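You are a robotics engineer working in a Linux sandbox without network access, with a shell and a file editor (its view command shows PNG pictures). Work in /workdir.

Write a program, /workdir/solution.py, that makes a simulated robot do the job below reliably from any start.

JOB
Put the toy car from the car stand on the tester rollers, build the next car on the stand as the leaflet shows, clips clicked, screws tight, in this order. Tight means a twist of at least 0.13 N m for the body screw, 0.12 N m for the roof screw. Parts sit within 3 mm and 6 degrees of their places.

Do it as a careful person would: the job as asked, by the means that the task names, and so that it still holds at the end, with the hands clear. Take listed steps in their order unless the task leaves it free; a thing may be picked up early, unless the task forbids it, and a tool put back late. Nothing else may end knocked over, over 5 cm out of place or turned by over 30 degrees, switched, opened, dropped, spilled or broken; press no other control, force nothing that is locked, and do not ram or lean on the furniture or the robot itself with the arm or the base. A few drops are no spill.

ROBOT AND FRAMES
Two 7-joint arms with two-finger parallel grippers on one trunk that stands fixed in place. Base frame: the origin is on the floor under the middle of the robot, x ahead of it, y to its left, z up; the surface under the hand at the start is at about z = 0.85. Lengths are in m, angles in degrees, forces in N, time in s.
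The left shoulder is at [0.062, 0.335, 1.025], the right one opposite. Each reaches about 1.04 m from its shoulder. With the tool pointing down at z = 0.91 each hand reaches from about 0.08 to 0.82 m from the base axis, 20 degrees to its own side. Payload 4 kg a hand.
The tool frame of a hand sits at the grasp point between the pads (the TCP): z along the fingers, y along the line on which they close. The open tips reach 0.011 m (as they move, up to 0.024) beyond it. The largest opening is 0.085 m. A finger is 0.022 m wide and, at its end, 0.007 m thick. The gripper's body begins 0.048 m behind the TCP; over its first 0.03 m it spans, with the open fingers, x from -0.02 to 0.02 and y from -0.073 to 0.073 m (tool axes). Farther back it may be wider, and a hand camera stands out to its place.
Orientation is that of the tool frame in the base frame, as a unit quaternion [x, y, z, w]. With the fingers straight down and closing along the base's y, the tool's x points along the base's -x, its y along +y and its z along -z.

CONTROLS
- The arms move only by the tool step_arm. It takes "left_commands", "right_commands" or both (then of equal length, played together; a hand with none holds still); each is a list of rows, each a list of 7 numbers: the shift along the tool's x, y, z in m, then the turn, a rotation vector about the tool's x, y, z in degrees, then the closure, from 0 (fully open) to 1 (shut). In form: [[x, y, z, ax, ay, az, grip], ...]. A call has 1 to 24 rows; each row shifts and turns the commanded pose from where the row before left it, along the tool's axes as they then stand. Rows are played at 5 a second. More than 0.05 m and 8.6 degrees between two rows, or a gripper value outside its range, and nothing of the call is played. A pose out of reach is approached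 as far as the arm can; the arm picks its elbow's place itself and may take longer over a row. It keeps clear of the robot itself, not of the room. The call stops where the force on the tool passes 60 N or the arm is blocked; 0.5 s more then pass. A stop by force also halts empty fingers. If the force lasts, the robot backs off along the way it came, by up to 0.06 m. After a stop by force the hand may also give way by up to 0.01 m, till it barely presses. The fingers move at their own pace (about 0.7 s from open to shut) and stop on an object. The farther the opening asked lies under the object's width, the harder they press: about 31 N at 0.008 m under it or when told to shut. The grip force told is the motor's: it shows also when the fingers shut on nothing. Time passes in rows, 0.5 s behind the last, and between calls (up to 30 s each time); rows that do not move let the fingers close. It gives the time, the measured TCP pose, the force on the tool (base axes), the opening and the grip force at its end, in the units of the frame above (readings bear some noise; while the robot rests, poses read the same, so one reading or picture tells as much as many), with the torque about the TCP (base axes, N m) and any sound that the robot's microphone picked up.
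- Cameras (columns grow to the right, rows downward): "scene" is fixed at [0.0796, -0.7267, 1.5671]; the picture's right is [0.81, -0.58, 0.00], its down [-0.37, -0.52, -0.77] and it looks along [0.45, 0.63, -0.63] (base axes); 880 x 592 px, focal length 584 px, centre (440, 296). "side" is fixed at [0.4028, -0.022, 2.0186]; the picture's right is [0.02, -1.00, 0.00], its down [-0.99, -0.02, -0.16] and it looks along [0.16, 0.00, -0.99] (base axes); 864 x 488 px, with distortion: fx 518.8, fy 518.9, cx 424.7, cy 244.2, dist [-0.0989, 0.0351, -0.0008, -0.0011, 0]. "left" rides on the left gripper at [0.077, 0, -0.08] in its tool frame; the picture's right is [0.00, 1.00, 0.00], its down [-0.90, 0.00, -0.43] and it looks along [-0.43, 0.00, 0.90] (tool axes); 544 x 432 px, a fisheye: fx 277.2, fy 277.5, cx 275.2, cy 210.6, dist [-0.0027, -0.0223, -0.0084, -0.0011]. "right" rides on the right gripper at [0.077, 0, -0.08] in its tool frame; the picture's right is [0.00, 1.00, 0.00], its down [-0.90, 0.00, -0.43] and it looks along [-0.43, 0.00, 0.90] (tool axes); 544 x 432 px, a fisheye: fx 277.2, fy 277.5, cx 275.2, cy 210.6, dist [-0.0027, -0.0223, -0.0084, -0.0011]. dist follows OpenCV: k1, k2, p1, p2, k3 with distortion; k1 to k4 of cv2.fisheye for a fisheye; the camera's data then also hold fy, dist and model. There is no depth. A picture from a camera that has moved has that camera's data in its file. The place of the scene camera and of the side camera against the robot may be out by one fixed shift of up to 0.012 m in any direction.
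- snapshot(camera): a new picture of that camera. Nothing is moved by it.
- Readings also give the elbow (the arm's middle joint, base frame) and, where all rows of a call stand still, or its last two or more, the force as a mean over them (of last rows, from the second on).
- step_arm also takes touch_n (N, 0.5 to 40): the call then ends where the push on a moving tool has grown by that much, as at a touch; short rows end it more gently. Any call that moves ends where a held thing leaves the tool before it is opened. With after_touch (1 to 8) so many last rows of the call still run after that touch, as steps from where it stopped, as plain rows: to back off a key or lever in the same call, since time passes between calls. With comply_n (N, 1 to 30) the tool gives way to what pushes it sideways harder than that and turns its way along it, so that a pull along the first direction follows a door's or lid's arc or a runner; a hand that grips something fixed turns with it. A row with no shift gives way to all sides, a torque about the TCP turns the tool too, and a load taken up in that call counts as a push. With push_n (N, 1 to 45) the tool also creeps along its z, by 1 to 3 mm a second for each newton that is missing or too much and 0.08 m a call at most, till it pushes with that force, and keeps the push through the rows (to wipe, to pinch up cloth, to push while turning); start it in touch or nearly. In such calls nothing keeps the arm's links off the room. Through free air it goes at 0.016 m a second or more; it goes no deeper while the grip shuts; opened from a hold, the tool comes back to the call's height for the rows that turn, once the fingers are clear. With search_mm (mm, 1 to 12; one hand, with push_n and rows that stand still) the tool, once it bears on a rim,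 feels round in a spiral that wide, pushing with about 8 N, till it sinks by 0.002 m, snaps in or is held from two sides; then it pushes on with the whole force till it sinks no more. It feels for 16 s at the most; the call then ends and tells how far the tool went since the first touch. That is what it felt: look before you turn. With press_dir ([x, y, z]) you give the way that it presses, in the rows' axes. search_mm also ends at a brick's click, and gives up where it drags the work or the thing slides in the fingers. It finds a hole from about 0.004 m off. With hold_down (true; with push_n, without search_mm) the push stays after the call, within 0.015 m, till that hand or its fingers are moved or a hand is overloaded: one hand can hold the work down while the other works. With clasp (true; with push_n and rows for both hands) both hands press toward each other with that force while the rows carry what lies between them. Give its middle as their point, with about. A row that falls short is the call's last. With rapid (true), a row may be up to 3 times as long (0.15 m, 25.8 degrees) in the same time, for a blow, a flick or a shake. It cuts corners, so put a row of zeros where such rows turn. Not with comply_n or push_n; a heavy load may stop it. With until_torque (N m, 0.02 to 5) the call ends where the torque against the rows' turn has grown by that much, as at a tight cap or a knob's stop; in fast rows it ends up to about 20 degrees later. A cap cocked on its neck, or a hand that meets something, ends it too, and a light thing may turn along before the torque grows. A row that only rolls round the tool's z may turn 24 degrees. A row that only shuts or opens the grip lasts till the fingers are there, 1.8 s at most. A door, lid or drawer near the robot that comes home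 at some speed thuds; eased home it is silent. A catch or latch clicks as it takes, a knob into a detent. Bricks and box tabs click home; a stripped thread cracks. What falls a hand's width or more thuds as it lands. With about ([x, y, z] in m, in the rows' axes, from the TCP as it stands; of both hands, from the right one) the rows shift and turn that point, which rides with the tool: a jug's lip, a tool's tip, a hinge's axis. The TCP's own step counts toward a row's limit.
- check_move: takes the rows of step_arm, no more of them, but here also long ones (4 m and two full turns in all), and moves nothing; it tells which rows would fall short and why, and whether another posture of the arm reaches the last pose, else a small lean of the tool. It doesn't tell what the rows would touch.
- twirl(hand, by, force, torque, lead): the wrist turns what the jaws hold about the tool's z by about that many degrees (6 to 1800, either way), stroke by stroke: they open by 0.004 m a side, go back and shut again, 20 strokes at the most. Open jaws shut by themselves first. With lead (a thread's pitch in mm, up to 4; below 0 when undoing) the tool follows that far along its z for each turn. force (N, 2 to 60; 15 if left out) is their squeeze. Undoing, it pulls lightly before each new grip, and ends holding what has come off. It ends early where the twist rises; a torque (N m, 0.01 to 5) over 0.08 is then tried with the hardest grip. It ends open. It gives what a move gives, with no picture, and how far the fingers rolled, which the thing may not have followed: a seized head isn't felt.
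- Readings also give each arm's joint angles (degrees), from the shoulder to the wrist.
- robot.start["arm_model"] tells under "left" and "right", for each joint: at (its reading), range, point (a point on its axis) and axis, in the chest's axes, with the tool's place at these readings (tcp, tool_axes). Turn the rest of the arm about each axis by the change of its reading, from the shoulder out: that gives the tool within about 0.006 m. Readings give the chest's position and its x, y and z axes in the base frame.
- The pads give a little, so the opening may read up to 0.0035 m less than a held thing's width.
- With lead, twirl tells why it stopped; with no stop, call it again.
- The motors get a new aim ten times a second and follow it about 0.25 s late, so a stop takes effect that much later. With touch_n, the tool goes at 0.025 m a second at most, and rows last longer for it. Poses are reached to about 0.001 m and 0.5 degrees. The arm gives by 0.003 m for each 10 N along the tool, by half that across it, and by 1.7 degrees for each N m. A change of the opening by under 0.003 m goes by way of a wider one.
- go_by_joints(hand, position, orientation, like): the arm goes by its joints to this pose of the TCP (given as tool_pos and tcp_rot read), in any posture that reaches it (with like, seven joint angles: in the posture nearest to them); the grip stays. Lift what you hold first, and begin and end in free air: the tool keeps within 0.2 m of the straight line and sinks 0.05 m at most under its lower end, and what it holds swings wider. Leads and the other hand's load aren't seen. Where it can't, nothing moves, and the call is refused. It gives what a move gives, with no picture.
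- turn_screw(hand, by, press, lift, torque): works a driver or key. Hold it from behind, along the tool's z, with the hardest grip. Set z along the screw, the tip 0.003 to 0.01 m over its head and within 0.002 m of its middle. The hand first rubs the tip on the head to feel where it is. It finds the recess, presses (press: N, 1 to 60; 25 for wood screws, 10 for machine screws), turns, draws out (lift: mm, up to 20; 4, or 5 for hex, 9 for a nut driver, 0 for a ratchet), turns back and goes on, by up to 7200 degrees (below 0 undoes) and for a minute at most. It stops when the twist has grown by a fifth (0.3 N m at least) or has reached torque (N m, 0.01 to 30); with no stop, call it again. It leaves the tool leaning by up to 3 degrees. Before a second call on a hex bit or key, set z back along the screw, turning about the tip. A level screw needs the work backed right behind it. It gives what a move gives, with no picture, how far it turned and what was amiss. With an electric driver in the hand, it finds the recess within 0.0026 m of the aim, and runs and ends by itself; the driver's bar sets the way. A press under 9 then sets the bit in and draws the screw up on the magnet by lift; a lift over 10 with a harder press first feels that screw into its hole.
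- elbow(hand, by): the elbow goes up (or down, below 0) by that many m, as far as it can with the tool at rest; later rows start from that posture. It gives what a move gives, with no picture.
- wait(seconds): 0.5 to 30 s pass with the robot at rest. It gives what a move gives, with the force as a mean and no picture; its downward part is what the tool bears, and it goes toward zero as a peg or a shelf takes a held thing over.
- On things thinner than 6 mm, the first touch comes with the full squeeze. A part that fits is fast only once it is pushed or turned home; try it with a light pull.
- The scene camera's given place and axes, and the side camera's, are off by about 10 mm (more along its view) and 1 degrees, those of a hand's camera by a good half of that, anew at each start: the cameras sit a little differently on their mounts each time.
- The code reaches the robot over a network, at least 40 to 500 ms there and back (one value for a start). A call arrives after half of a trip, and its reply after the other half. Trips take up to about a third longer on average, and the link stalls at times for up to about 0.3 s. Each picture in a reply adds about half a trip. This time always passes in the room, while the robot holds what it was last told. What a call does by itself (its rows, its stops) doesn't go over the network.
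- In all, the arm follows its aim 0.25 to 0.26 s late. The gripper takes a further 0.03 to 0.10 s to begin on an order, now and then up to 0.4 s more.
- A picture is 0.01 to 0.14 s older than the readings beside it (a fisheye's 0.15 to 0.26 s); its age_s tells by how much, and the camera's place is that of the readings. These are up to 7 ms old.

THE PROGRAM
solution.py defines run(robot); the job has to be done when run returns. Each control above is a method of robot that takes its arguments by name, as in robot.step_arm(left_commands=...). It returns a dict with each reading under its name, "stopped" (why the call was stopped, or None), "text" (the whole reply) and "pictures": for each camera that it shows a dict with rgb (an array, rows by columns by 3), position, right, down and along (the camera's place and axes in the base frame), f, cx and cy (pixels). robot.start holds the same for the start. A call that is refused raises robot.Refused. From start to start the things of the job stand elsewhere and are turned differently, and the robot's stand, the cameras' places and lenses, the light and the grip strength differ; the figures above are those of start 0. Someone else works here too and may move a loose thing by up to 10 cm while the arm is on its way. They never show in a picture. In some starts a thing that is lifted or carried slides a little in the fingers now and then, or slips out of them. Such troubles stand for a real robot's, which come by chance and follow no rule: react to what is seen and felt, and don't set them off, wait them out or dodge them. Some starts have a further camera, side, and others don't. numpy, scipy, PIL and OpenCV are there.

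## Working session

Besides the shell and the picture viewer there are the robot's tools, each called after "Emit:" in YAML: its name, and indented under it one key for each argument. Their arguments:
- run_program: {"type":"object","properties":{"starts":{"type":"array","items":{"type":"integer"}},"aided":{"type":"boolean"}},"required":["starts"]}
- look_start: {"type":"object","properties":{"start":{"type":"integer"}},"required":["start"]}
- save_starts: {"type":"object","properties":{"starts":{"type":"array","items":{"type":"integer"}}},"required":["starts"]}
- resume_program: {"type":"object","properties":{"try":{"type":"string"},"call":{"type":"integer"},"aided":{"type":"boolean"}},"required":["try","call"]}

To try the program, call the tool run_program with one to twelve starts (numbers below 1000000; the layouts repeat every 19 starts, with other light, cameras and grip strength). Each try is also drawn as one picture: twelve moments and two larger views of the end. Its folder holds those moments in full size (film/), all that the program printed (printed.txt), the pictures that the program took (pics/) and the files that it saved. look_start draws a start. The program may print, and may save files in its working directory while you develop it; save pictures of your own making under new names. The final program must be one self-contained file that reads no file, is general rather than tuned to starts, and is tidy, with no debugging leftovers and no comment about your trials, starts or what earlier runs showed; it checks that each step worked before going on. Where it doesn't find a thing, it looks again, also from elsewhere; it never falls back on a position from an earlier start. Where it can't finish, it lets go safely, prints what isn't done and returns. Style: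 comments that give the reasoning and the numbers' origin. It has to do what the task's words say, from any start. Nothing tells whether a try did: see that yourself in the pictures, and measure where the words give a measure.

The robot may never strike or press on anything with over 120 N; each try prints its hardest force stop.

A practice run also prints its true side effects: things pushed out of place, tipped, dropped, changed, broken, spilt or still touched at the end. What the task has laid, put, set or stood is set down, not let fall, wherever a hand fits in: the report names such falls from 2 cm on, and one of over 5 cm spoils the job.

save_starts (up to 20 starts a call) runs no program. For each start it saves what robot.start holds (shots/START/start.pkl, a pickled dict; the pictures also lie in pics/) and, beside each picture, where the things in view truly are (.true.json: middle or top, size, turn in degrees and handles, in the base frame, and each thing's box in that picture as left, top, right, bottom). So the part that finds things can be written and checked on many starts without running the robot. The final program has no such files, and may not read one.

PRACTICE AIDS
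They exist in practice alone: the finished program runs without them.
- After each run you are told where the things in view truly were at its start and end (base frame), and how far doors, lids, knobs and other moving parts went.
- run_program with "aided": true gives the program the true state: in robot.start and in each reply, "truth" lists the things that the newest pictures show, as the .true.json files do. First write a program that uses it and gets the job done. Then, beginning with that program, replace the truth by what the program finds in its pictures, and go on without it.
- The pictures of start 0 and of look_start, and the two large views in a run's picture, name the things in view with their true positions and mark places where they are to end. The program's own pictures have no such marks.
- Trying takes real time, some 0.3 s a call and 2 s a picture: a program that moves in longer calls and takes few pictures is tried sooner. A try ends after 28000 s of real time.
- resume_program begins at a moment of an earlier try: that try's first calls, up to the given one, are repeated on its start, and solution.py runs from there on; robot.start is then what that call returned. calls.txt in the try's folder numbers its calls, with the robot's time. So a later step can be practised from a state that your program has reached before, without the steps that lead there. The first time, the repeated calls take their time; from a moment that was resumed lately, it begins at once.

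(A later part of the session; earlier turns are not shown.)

Emit:
run_program:
  starts: [74,75,76,77,78,79,80,81]
  aided: false

```text
start 74: the program ran to its end; ended at 1723 s after 659 calls; force stops 0; side effects: none; picture: runs/023_start74/film.png
truly, at the start (base frame, m): toy car middle [0.587, 0.242, 0.915], turned -35.0 degrees; tester rollers top [0.785, -0.065, 0.899], turned -90.0 degrees; chassis middle [0.349, 0.035, 0.878], turned 0.0 degrees; ballast weight middle [0.424, 0.121, 0.862], turned -111.0 degrees; body shell middle [0.441, -0.265, 0.88], turned 0.0 degrees; front axle middle [0.439, -0.06, 0.878], turned 0.0 degrees; motor axle middle [0.439, -0.125, 0.879], turned 0.0 degrees; dashboard middle [0.347, -0.197, 0.871], turned 77.0 degrees; horn unit middle [0.279, -0.316, 0.858], turned 17.0 degrees; bucket seat middle [0.264, -0.114, 0.867], turned 96.0 degrees; bucket seat middle [0.284, -0.201, 0.867], turned -23.0 degrees; roof panel middle [0.349, -0.322, 0.869], turned 0.0 degrees; body screw middle [0.437, 0.219, 0.864], turned -136.0 degrees; body screw middle [0.269, -0.033, 0.864], turned 176.0 degrees; roof screw middle [0.363, -0.115, 0.868], turned -83.0 degrees; direction switch middle [0.616, -0.215, 1.039], slid to -0.005 (shut -0.005, open 0.005)
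truly, at the end (base frame, m): toy car middle [0.785, -0.064, 0.934], turned -90.0 degrees; tester rollers top [0.785, -0.065, 0.899], turned -90.0 degrees; chassis middle [0.588, 0.243, 0.902], turned -38.0 degrees; body shell middle [0.589, 0.243, 0.916], turned -38.0 degrees; front axle middle [0.558, 0.204, 0.902], turned 142.0 degrees; motor axle middle [0.617, 0.279, 0.903], turned -38.0 degrees; dashboard middle [0.582, 0.234, 0.91], turned -38.0 degrees; horn unit middle [0.589, 0.243, 0.901], turned -38.0 degrees; bucket seat middle [0.611, 0.249, 0.91], turned -38.0 degrees; bucket seat middle [0.589, 0.266, 0.91], turned -38.0 degrees; roof panel middle [0.494, 0.213, 0.853], turned 171.0 degrees; body screw middle [0.57, 0.219, 0.925], turned -27.0 degrees; body screw middle [0.629, 0.294, 0.925], turned -89.0 degrees; roof screw middle [0.363, -0.115, 0.868], turned -83.0 degrees; lot card middle [0.395, -0.555, 0.85], turned -86.0 degrees; front left wheel middle [0.373, 0.775, 0.878], turned to 0.1 degrees (shut 0.0, open 360.0)
truly, parts that move: direction switch slides from -5 (shut) to 5 (open) mm: -5 at the start, -5 to -5 on the way, -5 at the end; front right wheel turns from 0 (shut) to 360 (open) degrees: -0 at the start, -0 to -0 on the way, -0 at the end; front axle right wheel turns from 0 (shut) to 360 (open) degrees: 0 at the start, -17.3 to 0 on the way, -17.3 at the end; front axle left wheel turns from 0 (shut) to 360 (open) degrees: 0 at the start, -11.7 to 0.1 on the way, -11.4 at the end; motor axle right wheel turns from 0 (shut) to 360 (open) degrees: 0 at the start, -0.3 to 1.8 on the way, 1.3 at the end; motor axle left wheel turns from 0 (shut) to 360 (open) degrees: 0 at the start, -0.3 to 1.3 on the way, 1 at the end; start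 button slides from 0 (shut) to 3 (open) mm: -0 at the start, -0 to -0 on the way, -0 at the end; front left wheel turns from 0 (shut) to 360 (open) degrees: 0.1 at the start, 0.1 to 0.1 on the way, 0.1 at the end
roof: it slipped out of the fingers
roof: it slipped out of the fingers
roof: it slipped out of the fingers
roof: the fingers did not close on it
roof: the fingers did not close on it
roof: the fingers did not close on it
roof: the fingers did not close on it
roof: the fingers did not close on it
roof: the move was stopped: stopped in row 1 (left hand): the held thing left the tool; the commanded pose is now the measured one
roof: the fingers did not close on it
not done: roof, roof screw, centring the new car

start 75: the program ran to its end; ended at 1495 s after 562 calls; force stops 0; side effects: none; picture: runs/023_start75/film.png
truly, at the start (base frame, m): toy car middle [0.587, 0.192, 0.915], turned -35.0 degrees; tester rollers top [0.785, -0.115, 0.899], turned -90.0 degrees; chassis middle [0.43, 0.181, 0.864], turned 147.0 degrees; ballast weight middle [0.284, -0.143, 0.858], turned 108.0 degrees; body shell middle [0.441, -0.315, 0.88], turned 0.0 degrees; front axle middle [0.439, -0.11, 0.878], turned 0.0 degrees; motor axle middle [0.439, -0.175, 0.879], turned 0.0 degrees; dashboard middle [0.282, -0.324, 0.867], turned 65.0 degrees; horn unit middle [0.392, 0.048, 0.862], turned -60.0 degrees; bucket seat middle [0.332, -0.044, 0.871], turned -114.0 degrees; bucket seat middle [0.338, -0.439, 0.867], turned -91.0 degrees; roof panel middle [0.349, -0.372, 0.869], turned 0.0 degrees; body screw middle [0.483, -0.009, 0.868], turned -170.0 degrees; body screw middle [0.293, -0.004, 0.864], turned 161.0 degrees; roof screw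 middle [0.286, -0.244, 0.864], turned 86.0 degrees; direction switch middle [0.616, -0.265, 1.039], slid to -0.005 (shut -0.005, open 0.005)
truly, at the end (base frame, m): toy car middle [0.785, -0.114, 0.934], turned -90.0 degrees; tester rollers top [0.785, -0.115, 0.899], turned -90.0 degrees; chassis middle [0.587, 0.191, 0.902], turned -35.0 degrees; ballast weight middle [0.571, 0.168, 0.9], turned -34.0 degrees; body shell middle [0.587, 0.191, 0.916], turned -36.0 degrees; front axle middle [0.559, 0.151, 0.902], turned 145.0 degrees; motor axle middle [0.614, 0.23, 0.903], turned -35.0 degrees; dashboard middle [0.581, 0.183, 0.91], turned -35.0 degrees; horn unit middle [0.587, 0.192, 0.901], turned -35.0 degrees; bucket seat middle [0.609, 0.199, 0.91], turned -35.0 degrees; bucket seat middle [0.587, 0.215, 0.91], turned -35.0 degrees; roof panel middle [0.597, 0.205, 0.941], turned -35.0 degrees; body screw middle [0.57, 0.167, 0.925], turned -35.0 degrees; body screw middle [0.624, 0.245, 0.925], turned 34.0 degrees; roof screw middle [0.601, 0.211, 0.942], turned -80.0 degrees; lot card middle [0.395, -0.605, 0.85], turned -86.0 degrees
truly, parts that move: direction switch slides from -5 (shut) to 5 (open) mm: -5 at the start, -5 to -5 on the way, -5 at the end; front right wheel turns from 0 (shut) to 360 (open) degrees: -0 at the start, -0 to -0 on the way, -0 at the end; front axle left wheel turns from 0 (shut) to 360 (open) degrees: -0 at the start, -0.7 to 0.1 on the way, -0.7 at the end; front axle right wheel turns from 0 (shut) to 360 (open) degrees: -0 at the start, -1.7 to -0 on the way, -1.7 at the end; motor axle right wheel turns from 0 (shut) to 360 (open) degrees: 0 at the start, 0 to 9.4 on the way, 9.4 at the end; start button slides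 from 0 (shut) to 3 (open) mm: -0 at the start, -0 to -0 on the way, -0 at the end; motor axle left wheel turns from 0 (shut) to 360 (open) degrees: 0 at the start, 0 to 2.2 on the way, 2.2 at the end; top drawer slides from 0 (shut) to 380 (open) mm: 0 at the start, 0 to 0 on the way, 0 at the end
body: it is no longer where it was seen
all done

start 76: the program ran to its end; ended at 1459 s after 518 calls; force stops 0; side effects: none; picture: runs/023_start76/film.png
truly, at the start (base frame, m): toy car middle [0.637, 0.192, 0.915], turned -35.0 degrees; tester rollers top [0.835, -0.115, 0.899], turned -90.0 degrees; chassis middle [0.399, -0.015, 0.878], turned 0.0 degrees; ballast weight middle [0.45, -0.439, 0.858], turned -114.0 degrees; body shell middle [0.491, -0.315, 0.88], turned 0.0 degrees; front axle middle [0.489, -0.11, 0.878], turned 0.0 degrees; motor axle middle [0.489, -0.175, 0.879], turned 0.0 degrees; dashboard middle [0.399, -0.311, 0.871], turned 0.0 degrees; horn unit middle [0.384, -0.129, 0.862], turned 122.0 degrees; bucket seat middle [0.333, -0.438, 0.867], turned 118.0 degrees; bucket seat middle [0.33, -0.224, 0.867], turned -88.0 degrees; roof panel middle [0.399, -0.373, 0.869], turned 0.0 degrees; body screw middle [0.522, 0.258, 0.864], turned -124.0 degrees; body screw middle [0.311, -0.084, 0.864], turned 29.0 degrees; roof screw middle [0.532, -0.011, 0.868], turned 21.0 degrees; front right wheel middle [0.579, 0.173, 0.897], turned to -0.0 degrees (shut 0.0, open 360.0)
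truly, at the end (base frame, m): toy car middle [0.835, -0.115, 0.934], turned -90.0 degrees; tester rollers top [0.835, -0.115, 0.899], turned -90.0 degrees; chassis middle [0.637, 0.191, 0.902], turned -35.0 degrees; ballast weight middle [0.62, 0.167, 0.9], turned -14.0 degrees; body shell middle [0.637, 0.191, 0.916], turned -35.0 degrees; front axle middle [0.609, 0.151, 0.902], turned 146.0 degrees; motor axle middle [0.663, 0.23, 0.903], turned -34.0 degrees; dashboard middle [0.631, 0.183, 0.91], turned -35.0 degrees; horn unit middle [0.637, 0.192, 0.901], turned 145.0 degrees; bucket seat middle [0.636, 0.215, 0.91], turned -35.0 degrees; bucket seat middle [0.659, 0.199, 0.91], turned -34.0 degrees; roof panel middle [0.647, 0.206, 0.941], turned -35.0 degrees; body screw middle [0.674, 0.245, 0.925], turned -87.0 degrees; body screw middle [0.62, 0.167, 0.925], turned 179.0 degrees; roof screw middle [0.651, 0.211, 0.942], turned -167.0 degrees; lot card middle [0.445, -0.605, 0.85], turned -86.0 degrees
truly, parts that move: front right wheel turns from 0 (shut) to 360 (open) degrees: -0 at the start, -0 to -0 on the way, -0 at the end; front axle right wheel turns from 0 (shut) to 360 (open) degrees: 0 at the start, -0.5 to 0.1 on the way, -0.5 at the end; front axle left wheel turns from 0 (shut) to 360 (open) degrees: 0 at the start, -0.5 to 0.1 on the way, -0.5 at the end; motor axle right wheel turns from 0 (shut) to 360 (open) degrees: 0 at the start, -0.1 to 0.9 on the way, 0.6 at the end; start button slides from 0 (shut) to 3 (open) mm: -0 at the start, -0 to -0 on the way, -0 at the end; direction switch slides from -5 (shut) to 5 (open) mm: -5 at the start, -5 to -5 on the way, -5 at the end; motor axle left wheel turns from 0 (shut) to 360 (open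) degrees: 0 at the start, -0.1 to 0.9 on the way, 0.9 at the end; top drawer slides from 0 (shut) to 380 (open) mm: 0 at the start, 0 to 0 on the way, 0 at the end
horn: it is no longer where it was seen
all done

start 77: the program ran to its end; ended at 1303 s after 468 calls; force stops 0; side effects: none; picture: runs/023_start77/film.png
truly, at the start (base frame, m): toy car middle [0.637, 0.292, 0.915], turned -35.0 degrees; tester rollers top [0.835, -0.015, 0.899], turned -90.0 degrees; chassis middle [0.399, 0.085, 0.878], turned 0.0 degrees; ballast weight middle [0.319, 0.184, 0.858], turned -151.0 degrees; body shell middle [0.491, -0.215, 0.88], turned 0.0 degrees; front axle middle [0.489, -0.01, 0.878], turned 0.0 degrees; motor axle middle [0.489, -0.075, 0.879], turned 0.0 degrees; dashboard middle [0.38, -0.107, 0.871], turned -151.0 degrees; horn unit middle [0.463, 0.208, 0.858], turned 4.0 degrees; bucket seat middle [0.321, -0.124, 0.867], turned -172.0 degrees; bucket seat middle [0.322, -0.267, 0.867], turned -118.0 degrees; roof panel middle [0.399, -0.273, 0.869], turned 0.0 degrees; body screw middle [0.328, -0.019, 0.864], turned 15.0 degrees; body screw middle [0.466, 0.261, 0.864], turned -140.0 degrees; roof screw middle [0.527, 0.099, 0.868], turned -51.0 degrees; motor axle right wheel middle [0.452, -0.071, 0.873], turned to 0.0 degrees (shut 0.0, open 360.0)
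truly, at the end (base frame, m): toy car middle [0.835, -0.015, 0.934], turned -90.0 degrees; tester rollers top [0.835, -0.015, 0.899], turned -90.0 degrees; chassis middle [0.636, 0.293, 0.902], turned -35.0 degrees; ballast weight middle [0.619, 0.268, 0.9], turned 122.0 degrees; body shell middle [0.637, 0.293, 0.916], turned -35.0 degrees; front axle middle [0.609, 0.252, 0.902], turned 146.0 degrees; motor axle middle [0.663, 0.331, 0.903], turned -35.0 degrees; dashboard middle [0.63, 0.284, 0.91], turned -35.0 degrees; horn unit middle [0.637, 0.293, 0.901], turned 145.0 degrees; bucket seat middle [0.658, 0.301, 0.91], turned -34.0 degrees; bucket seat middle [0.636, 0.316, 0.91], turned -35.0 degrees; roof panel middle [0.647, 0.307, 0.941], turned -35.0 degrees; body screw middle [0.674, 0.347, 0.925], turned 84.0 degrees; body screw middle [0.62, 0.268, 0.925], turned -33.0 degrees; roof screw middle [0.651, 0.313, 0.942], turned 117.0 degrees; lot card middle [0.445, -0.505, 0.85], turned -86.0 degrees
truly, parts that move: motor axle right wheel turns from 0 (shut) to 360 (open) degrees: 0 at the start, 0 to 47.2 on the way, 47.2 at the end; front right wheel turns from 0 (shut) to 360 (open) degrees: -0 at the start, -0 to -0 on the way, -0 at the end; front axle right wheel turns from 0 (shut) to 360 (open) degrees: 0 at the start, -1.2 to 0 on the way, -1.2 at the end; motor axle left wheel turns from 0 (shut) to 360 (open) degrees: 0 at the start, 0 to 2.9 on the way, 2.9 at the end; front axle left wheel turns from 0 (shut) to 360 (open) degrees: 0 at the start, -2.4 to 0 on the way, -2.4 at the end; direction switch slides from -5 (shut) to 5 (open) mm: -5 at the start, -5 to -5 on the way, -5 at the end; top drawer slides from 0 (shut) to 380 (open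) mm: 0 at the start, 0 to 0 on the way, 0 at the end
all done

start 78: the program ran to its end; ended at 1591 s after 596 calls; force stops 0; side effects: none; picture: runs/023_start78/film.png
truly, at the start (base frame, m): toy car middle [0.587, 0.242, 0.915], turned -35.0 degrees; tester rollers top [0.785, -0.065, 0.899], turned -90.0 degrees; chassis middle [0.349, 0.035, 0.878], turned 0.0 degrees; ballast weight middle [0.455, 0.231, 0.858], turned 146.0 degrees; body shell middle [0.441, -0.265, 0.88], turned 0.0 degrees; front axle middle [0.439, -0.06, 0.878], turned 0.0 degrees; motor axle middle [0.439, -0.125, 0.879], turned 0.0 degrees; dashboard middle [0.275, -0.335, 0.867], turned 10.0 degrees; horn unit middle [0.272, 0.056, 0.858], turned -7.0 degrees; bucket seat middle [0.375, -0.091, 0.871], turned 19.0 degrees; bucket seat middle [0.268, -0.102, 0.867], turned 40.0 degrees; roof panel middle [0.349, -0.323, 0.869], turned 0.0 degrees; body screw middle [0.432, -0.023, 0.868], turned 146.0 degrees; body screw middle [0.326, 0.259, 0.864], turned -10.0 degrees; roof screw middle [0.267, -0.166, 0.864], turned -69.0 degrees; direction switch middle [0.615, -0.215, 1.039], slid to -0.005 (shut -0.005, open 0.005)
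truly, at the end (base frame, m): toy car middle [0.785, -0.066, 0.934], turned -90.0 degrees; tester rollers top [0.785, -0.065, 0.899], turned -90.0 degrees; chassis middle [0.587, 0.242, 0.902], turned -35.0 degrees; ballast weight middle [0.57, 0.217, 0.9], turned 29.0 degrees; body shell middle [0.588, 0.242, 0.916], turned -35.0 degrees; front axle middle [0.559, 0.201, 0.902], turned 145.0 degrees; motor axle middle [0.614, 0.28, 0.903], turned -34.0 degrees; dashboard middle [0.581, 0.233, 0.91], turned -35.0 degrees; horn unit middle [0.587, 0.242, 0.901], turned 145.0 degrees; bucket seat middle [0.587, 0.265, 0.91], turned -35.0 degrees; bucket seat middle [0.609, 0.249, 0.91], turned -34.0 degrees; roof panel middle [0.598, 0.256, 0.941], turned -35.0 degrees; body screw middle [0.57, 0.217, 0.925], turned 166.0 degrees; body screw middle [0.624, 0.295, 0.925], turned 94.0 degrees; roof screw middle [0.601, 0.261, 0.942], turned 138.0 degrees; lot card middle [0.395, -0.555, 0.85], turned -86.0 degrees
truly, parts that move: direction switch slides from -5 (shut) to 5 (open) mm: -5 at the start, -5 to -5 on the way, -5 at the end; front right wheel turns from 0 (shut) to 360 (open) degrees: -0 at the start, -0 to -0 on the way, -0 at the end; front axle right wheel turns from 0 (shut) to 360 (open) degrees: 0 at the start, -0.7 to 1.4 on the way, -0.3 at the end; front axle left wheel turns from 0 (shut) to 360 (open) degrees: 0 at the start, -0.4 to 1.7 on the way, 0 at the end; motor axle right wheel turns from 0 (shut) to 360 (open) degrees: 0 at the start, -1.9 to 0.2 on the way, 0.1 at the end; motor axle left wheel turns from 0 (shut) to 360 (open) degrees: 0 at the start, -2 to 0.2 on the way, 0.1 at the end; start button slides from 0 (shut) to 3 (open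) mm: -0 at the start, -0 to -0 on the way, -0 at the end; top drawer slides from 0 (shut) to 380 (open) mm: 0 at the start, 0 to 0 on the way, 0 at the end
rear body screw: it slipped out of the fingers
all done

start 79: the program ran to its end; ended at 1408 s after 494 calls; force stops 0; side effects: none; picture: runs/023_start79/film.png
truly, at the start (base frame, m): toy car middle [0.637, 0.292, 0.915], turned -35.0 degrees; tester rollers top [0.835, -0.015, 0.899], turned -90.0 degrees; chassis middle [0.42, 0.136, 0.878], turned -167.0 degrees; ballast weight middle [0.326, -0.255, 0.858], turned -83.0 degrees; body shell middle [0.491, -0.215, 0.88], turned 0.0 degrees; front axle middle [0.489, -0.01, 0.878], turned 0.0 degrees; motor axle middle [0.489, -0.075, 0.879], turned 0.0 degrees; dashboard middle [0.423, -0.085, 0.871], turned -47.0 degrees; horn unit middle [0.398, -0.133, 0.862], turned -157.0 degrees; bucket seat middle [0.332, 0.148, 0.867], turned 151.0 degrees; bucket seat middle [0.415, -0.001, 0.871], turned 134.0 degrees; roof panel middle [0.399, -0.273, 0.869], turned 0.0 degrees; body screw middle [0.355, -0.122, 0.868], turned -105.0 degrees; body screw middle [0.456, 0.257, 0.864], turned 3.0 degrees; roof screw middle [0.406, -0.04, 0.868], turned -87.0 degrees; direction switch middle [0.665, -0.165, 1.039], slid to -0.005 (shut -0.005, open 0.005)
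truly, at the end (base frame, m): toy car middle [0.835, -0.016, 0.934], turned -90.0 degrees; tester rollers top [0.835, -0.015, 0.899], turned -90.0 degrees; chassis middle [0.637, 0.292, 0.902], turned -35.0 degrees; ballast weight middle [0.62, 0.268, 0.9], turned 159.0 degrees; body shell middle [0.638, 0.292, 0.916], turned -35.0 degrees; front axle middle [0.609, 0.252, 0.902], turned 146.0 degrees; motor axle middle [0.664, 0.331, 0.903], turned -35.0 degrees; dashboard middle [0.631, 0.284, 0.91], turned -35.0 degrees; horn unit middle [0.637, 0.293, 0.901], turned 145.0 degrees; bucket seat middle [0.637, 0.316, 0.91], turned -35.0 degrees; bucket seat middle [0.659, 0.3, 0.91], turned -35.0 degrees; roof panel middle [0.648, 0.307, 0.941], turned -35.0 degrees; body screw middle [0.675, 0.346, 0.925], turned 8.0 degrees; body screw middle [0.62, 0.268, 0.925], turned 111.0 degrees; roof screw middle [0.652, 0.312, 0.942], turned 101.0 degrees; lot card middle [0.445, -0.505, 0.85], turned -86.0 degrees
truly, parts that move: direction switch slides from -5 (shut) to 5 (open) mm: -5 at the start, -5 to -5 on the way, -5 at the end; front right wheel turns from 0 (shut) to 360 (open) degrees: -0 at the start, -0 to -0 on the way, -0 at the end; front axle right wheel turns from 0 (shut) to 360 (open) degrees: 0 at the start, -0.9 to 0 on the way, -0.8 at the end; motor axle left wheel turns from 0 (shut) to 360 (open) degrees: 0 at the start, 0 to 0.9 on the way, 0.7 at the end; motor axle right wheel turns from 0 (shut) to 360 (open) degrees: 0 at the start, 0 to 0.9 on the way, 0.5 at the end; front axle left wheel turns from 0 (shut) to 360 (open) degrees: 0 at the start, -1.4 to 0 on the way, -1.4 at the end; top drawer slides from 0 (shut) to 380 (open) mm: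 0 at the start, 0 to 0 on the way, 0 at the end
horn: the fingers did not close on it
all done

start 80: the program ran to its end; ended at 1528 s after 568 calls; force stops 0; side effects: none; picture: runs/023_start80/film.png
truly, at the start (base frame, m): toy car middle [0.587, 0.242, 0.915], turned -35.0 degrees; tester rollers top [0.785, -0.065, 0.899], turned -90.0 degrees; chassis middle [0.349, 0.035, 0.878], turned 0.0 degrees; ballast weight middle [0.333, -0.243, 0.862], turned -2.0 degrees; body shell middle [0.441, -0.265, 0.88], turned 0.0 degrees; front axle middle [0.439, -0.06, 0.878], turned 0.0 degrees; motor axle middle [0.439, -0.125, 0.879], turned 0.0 degrees; dashboard middle [0.268, -0.214, 0.867], turned 122.0 degrees; horn unit middle [0.473, -0.012, 0.862], turned 172.0 degrees; bucket seat middle [0.347, -0.39, 0.867], turned -67.0 degrees; bucket seat middle [0.266, -0.28, 0.867], turned -87.0 degrees; roof panel middle [0.349, -0.322, 0.869], turned 0.0 degrees; body screw middle [0.496, -0.058, 0.864], turned 170.0 degrees; body screw middle [0.45, 0.188, 0.864], turned -62.0 degrees; roof screw middle [0.435, -0.091, 0.868], turned 8.0 degrees; direction switch middle [0.616, -0.215, 1.039], slid to -0.005 (shut -0.005, open 0.005)
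truly, at the end (base frame, m): toy car middle [0.785, -0.066, 0.934], turned -90.0 degrees; tester rollers top [0.785, -0.065, 0.899], turned -90.0 degrees; chassis middle [0.587, 0.242, 0.902], turned -35.0 degrees; ballast weight middle [0.57, 0.218, 0.9], turned -113.0 degrees; body shell middle [0.587, 0.242, 0.916], turned -35.0 degrees; front axle middle [0.559, 0.202, 0.902], turned 145.0 degrees; motor axle middle [0.613, 0.281, 0.903], turned -33.0 degrees; dashboard middle [0.581, 0.234, 0.91], turned -35.0 degrees; horn unit middle [0.587, 0.243, 0.901], turned 146.0 degrees; bucket seat middle [0.586, 0.266, 0.91], turned -35.0 degrees; bucket seat middle [0.609, 0.25, 0.91], turned -34.0 degrees; roof panel middle [0.597, 0.257, 0.941], turned -37.0 degrees; body screw middle [0.624, 0.296, 0.925], turned -111.0 degrees; body screw middle [0.57, 0.218, 0.925], turned 49.0 degrees; roof screw middle [0.601, 0.262, 0.942], turned -91.0 degrees; lot card middle [0.395, -0.555, 0.85], turned -86.0 degrees
truly, parts that move: direction switch slides from -5 (shut) to 5 (open) mm: -5 at the start, -5 to -5 on the way, -5 at the end; front right wheel turns from 0 (shut) to 360 (open) degrees: -0 at the start, -0 to -0 on the way, -0 at the end; front axle right wheel turns from 0 (shut) to 360 (open) degrees: 0 at the start, -1.3 to 0.2 on the way, -1.3 at the end; front axle left wheel turns from 0 (shut) to 360 (open) degrees: 0 at the start, -1.6 to 0.2 on the way, -1.6 at the end; motor axle right wheel turns from 0 (shut) to 360 (open) degrees: 0 at the start, -0.1 to 1.7 on the way, 1.6 at the end; motor axle left wheel turns from 0 (shut) to 360 (open) degrees: 0 at the start, -0.2 to 1.7 on the way, 1.7 at the end; start button slides from 0 (shut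) to 3 (open) mm: -0 at the start, -0 to -0 on the way, -0 at the end; top drawer slides from 0 (shut) to 380 (open) mm: 0 at the start, 0 to 0 on the way, 0 at the end
right seat: it slipped out of the fingers
right seat: the fingers did not close on it
all done

start 81: the program ran to its end; ended at 1390 s after 462 calls; force stops 0; side effects: none; picture: runs/023_start81/film.png
truly, at the start (base frame, m): toy car middle [0.587, 0.242, 0.915], turned -35.0 degrees; tester rollers top [0.785, -0.065, 0.899], turned -90.0 degrees; chassis middle [0.349, 0.035, 0.878], turned 0.0 degrees; ballast weight middle [0.479, 0.002, 0.862], turned -174.0 degrees; body shell middle [0.441, -0.265, 0.88], turned 0.0 degrees; front axle middle [0.439, -0.06, 0.878], turned 0.0 degrees; motor axle middle [0.439, -0.125, 0.879], turned 0.0 degrees; dashboard middle [0.353, -0.241, 0.871], turned 109.0 degrees; horn unit middle [0.426, 0.276, 0.858], turned -125.0 degrees; bucket seat middle [0.328, -0.076, 0.871], turned 88.0 degrees; bucket seat middle [0.263, -0.285, 0.867], turned 154.0 degrees; roof panel middle [0.349, -0.322, 0.869], turned 0.0 degrees; body screw middle [0.447, 0.182, 0.864], turned 97.0 degrees; body screw middle [0.276, -0.024, 0.864], turned 113.0 degrees; roof screw middle [0.263, -0.097, 0.864], turned -106.0 degrees; direction switch middle [0.616, -0.215, 1.039], slid to -0.005 (shut -0.005, open 0.005)
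truly, at the end (base frame, m): toy car middle [0.785, -0.065, 0.934], turned -90.0 degrees; tester rollers top [0.785, -0.065, 0.899], turned -90.0 degrees; chassis middle [0.587, 0.241, 0.902], turned -35.0 degrees; ballast weight middle [0.57, 0.217, 0.9], turned -74.0 degrees; body shell middle [0.588, 0.241, 0.916], turned -35.0 degrees; front axle middle [0.559, 0.201, 0.902], turned 146.0 degrees; motor axle middle [0.614, 0.28, 0.903], turned -34.0 degrees; dashboard middle [0.581, 0.233, 0.91], turned -35.0 degrees; horn unit middle [0.587, 0.242, 0.901], turned -34.0 degrees; bucket seat middle [0.586, 0.265, 0.91], turned -34.0 degrees; bucket seat middle [0.609, 0.249, 0.91], turned -35.0 degrees; roof panel middle [0.598, 0.256, 0.941], turned -34.0 degrees; body screw middle [0.624, 0.295, 0.925], turned 162.0 degrees; body screw middle [0.57, 0.217, 0.925], turned -136.0 degrees; roof screw middle [0.601, 0.261, 0.942], turned 99.0 degrees; lot card middle [0.395, -0.555, 0.85], turned -86.0 degrees
truly, parts that move: direction switch slides from -5 (shut) to 5 (open) mm: -5 at the start, -5 to -5 on the way, -5 at the end; front right wheel turns from 0 (shut) to 360 (open) degrees: -0 at the start, -0 to -0 on the way, -0 at the end; front axle right wheel turns from 0 (shut) to 360 (open) degrees: 0 at the start, -0.8 to 0 on the way, -0.8 at the end; front axle left wheel turns from 0 (shut) to 360 (open) degrees: 0 at the start, -1.5 to 0 on the way, -1.5 at the end; motor axle right wheel turns from 0 (shut) to 360 (open) degrees: 0 at the start, 0 to 3.3 on the way, 3.2 at the end; motor axle left wheel turns from 0 (shut) to 360 (open) degrees: 0 at the start, 0 to 3.4 on the way, 3.3 at the end; start button slides from 0 (shut) to 3 (open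) mm: -0 at the start, -0 to -0 on the way, -0 at the end; top drawer slides from 0 (shut) to 380 (open) mm: 0 at the start, 0 to 0 on the way, 0 at the end
all done
```

```bash
cd /workdir && ls dev/src && wc -c dev/src/*.py && grep -n "==" runs/023_start74/log.txt | head -40
```

```text
10_geometry.py
20_shapes.py
30_vision.py
35_calibration.py
37_finding.py
40_arm.py
50_parts.py
60_bench.py
70_job.py
  9467 dev/src/10_geometry.py
  5815 dev/src/20_shapes.py
 14141 dev/src/30_vision.py
  3326 dev/src/35_calibration.py
 17206 dev/src/37_finding.py
 12343 dev/src/40_arm.py
 13222 dev/src/50_parts.py
 15209 dev/src/60_bench.py
 19021 dev/src/70_job.py
109750 total
1:== old car at #0 0s real 0
105:== chassis at #73 189s real 525
139:== motor axle at #95 242s real 621
179:== front axle at #121 300s real 727
214:== horn at #142 348s real 818
251:== ballast ring at #165 401s real 922
302:== left seat at #198 475s real 1085
339:== right seat at #221 528s real 1181
376:== dashboard at #244 583s real 1264
412:== body at #266 635s real 1334
475:== front body screw at #309 743s real 1506
544:== rear body screw at #363 946s real 1810
603:== roof at #407 1117s real 2060
951:== parking at #657 1719s real 2833
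```

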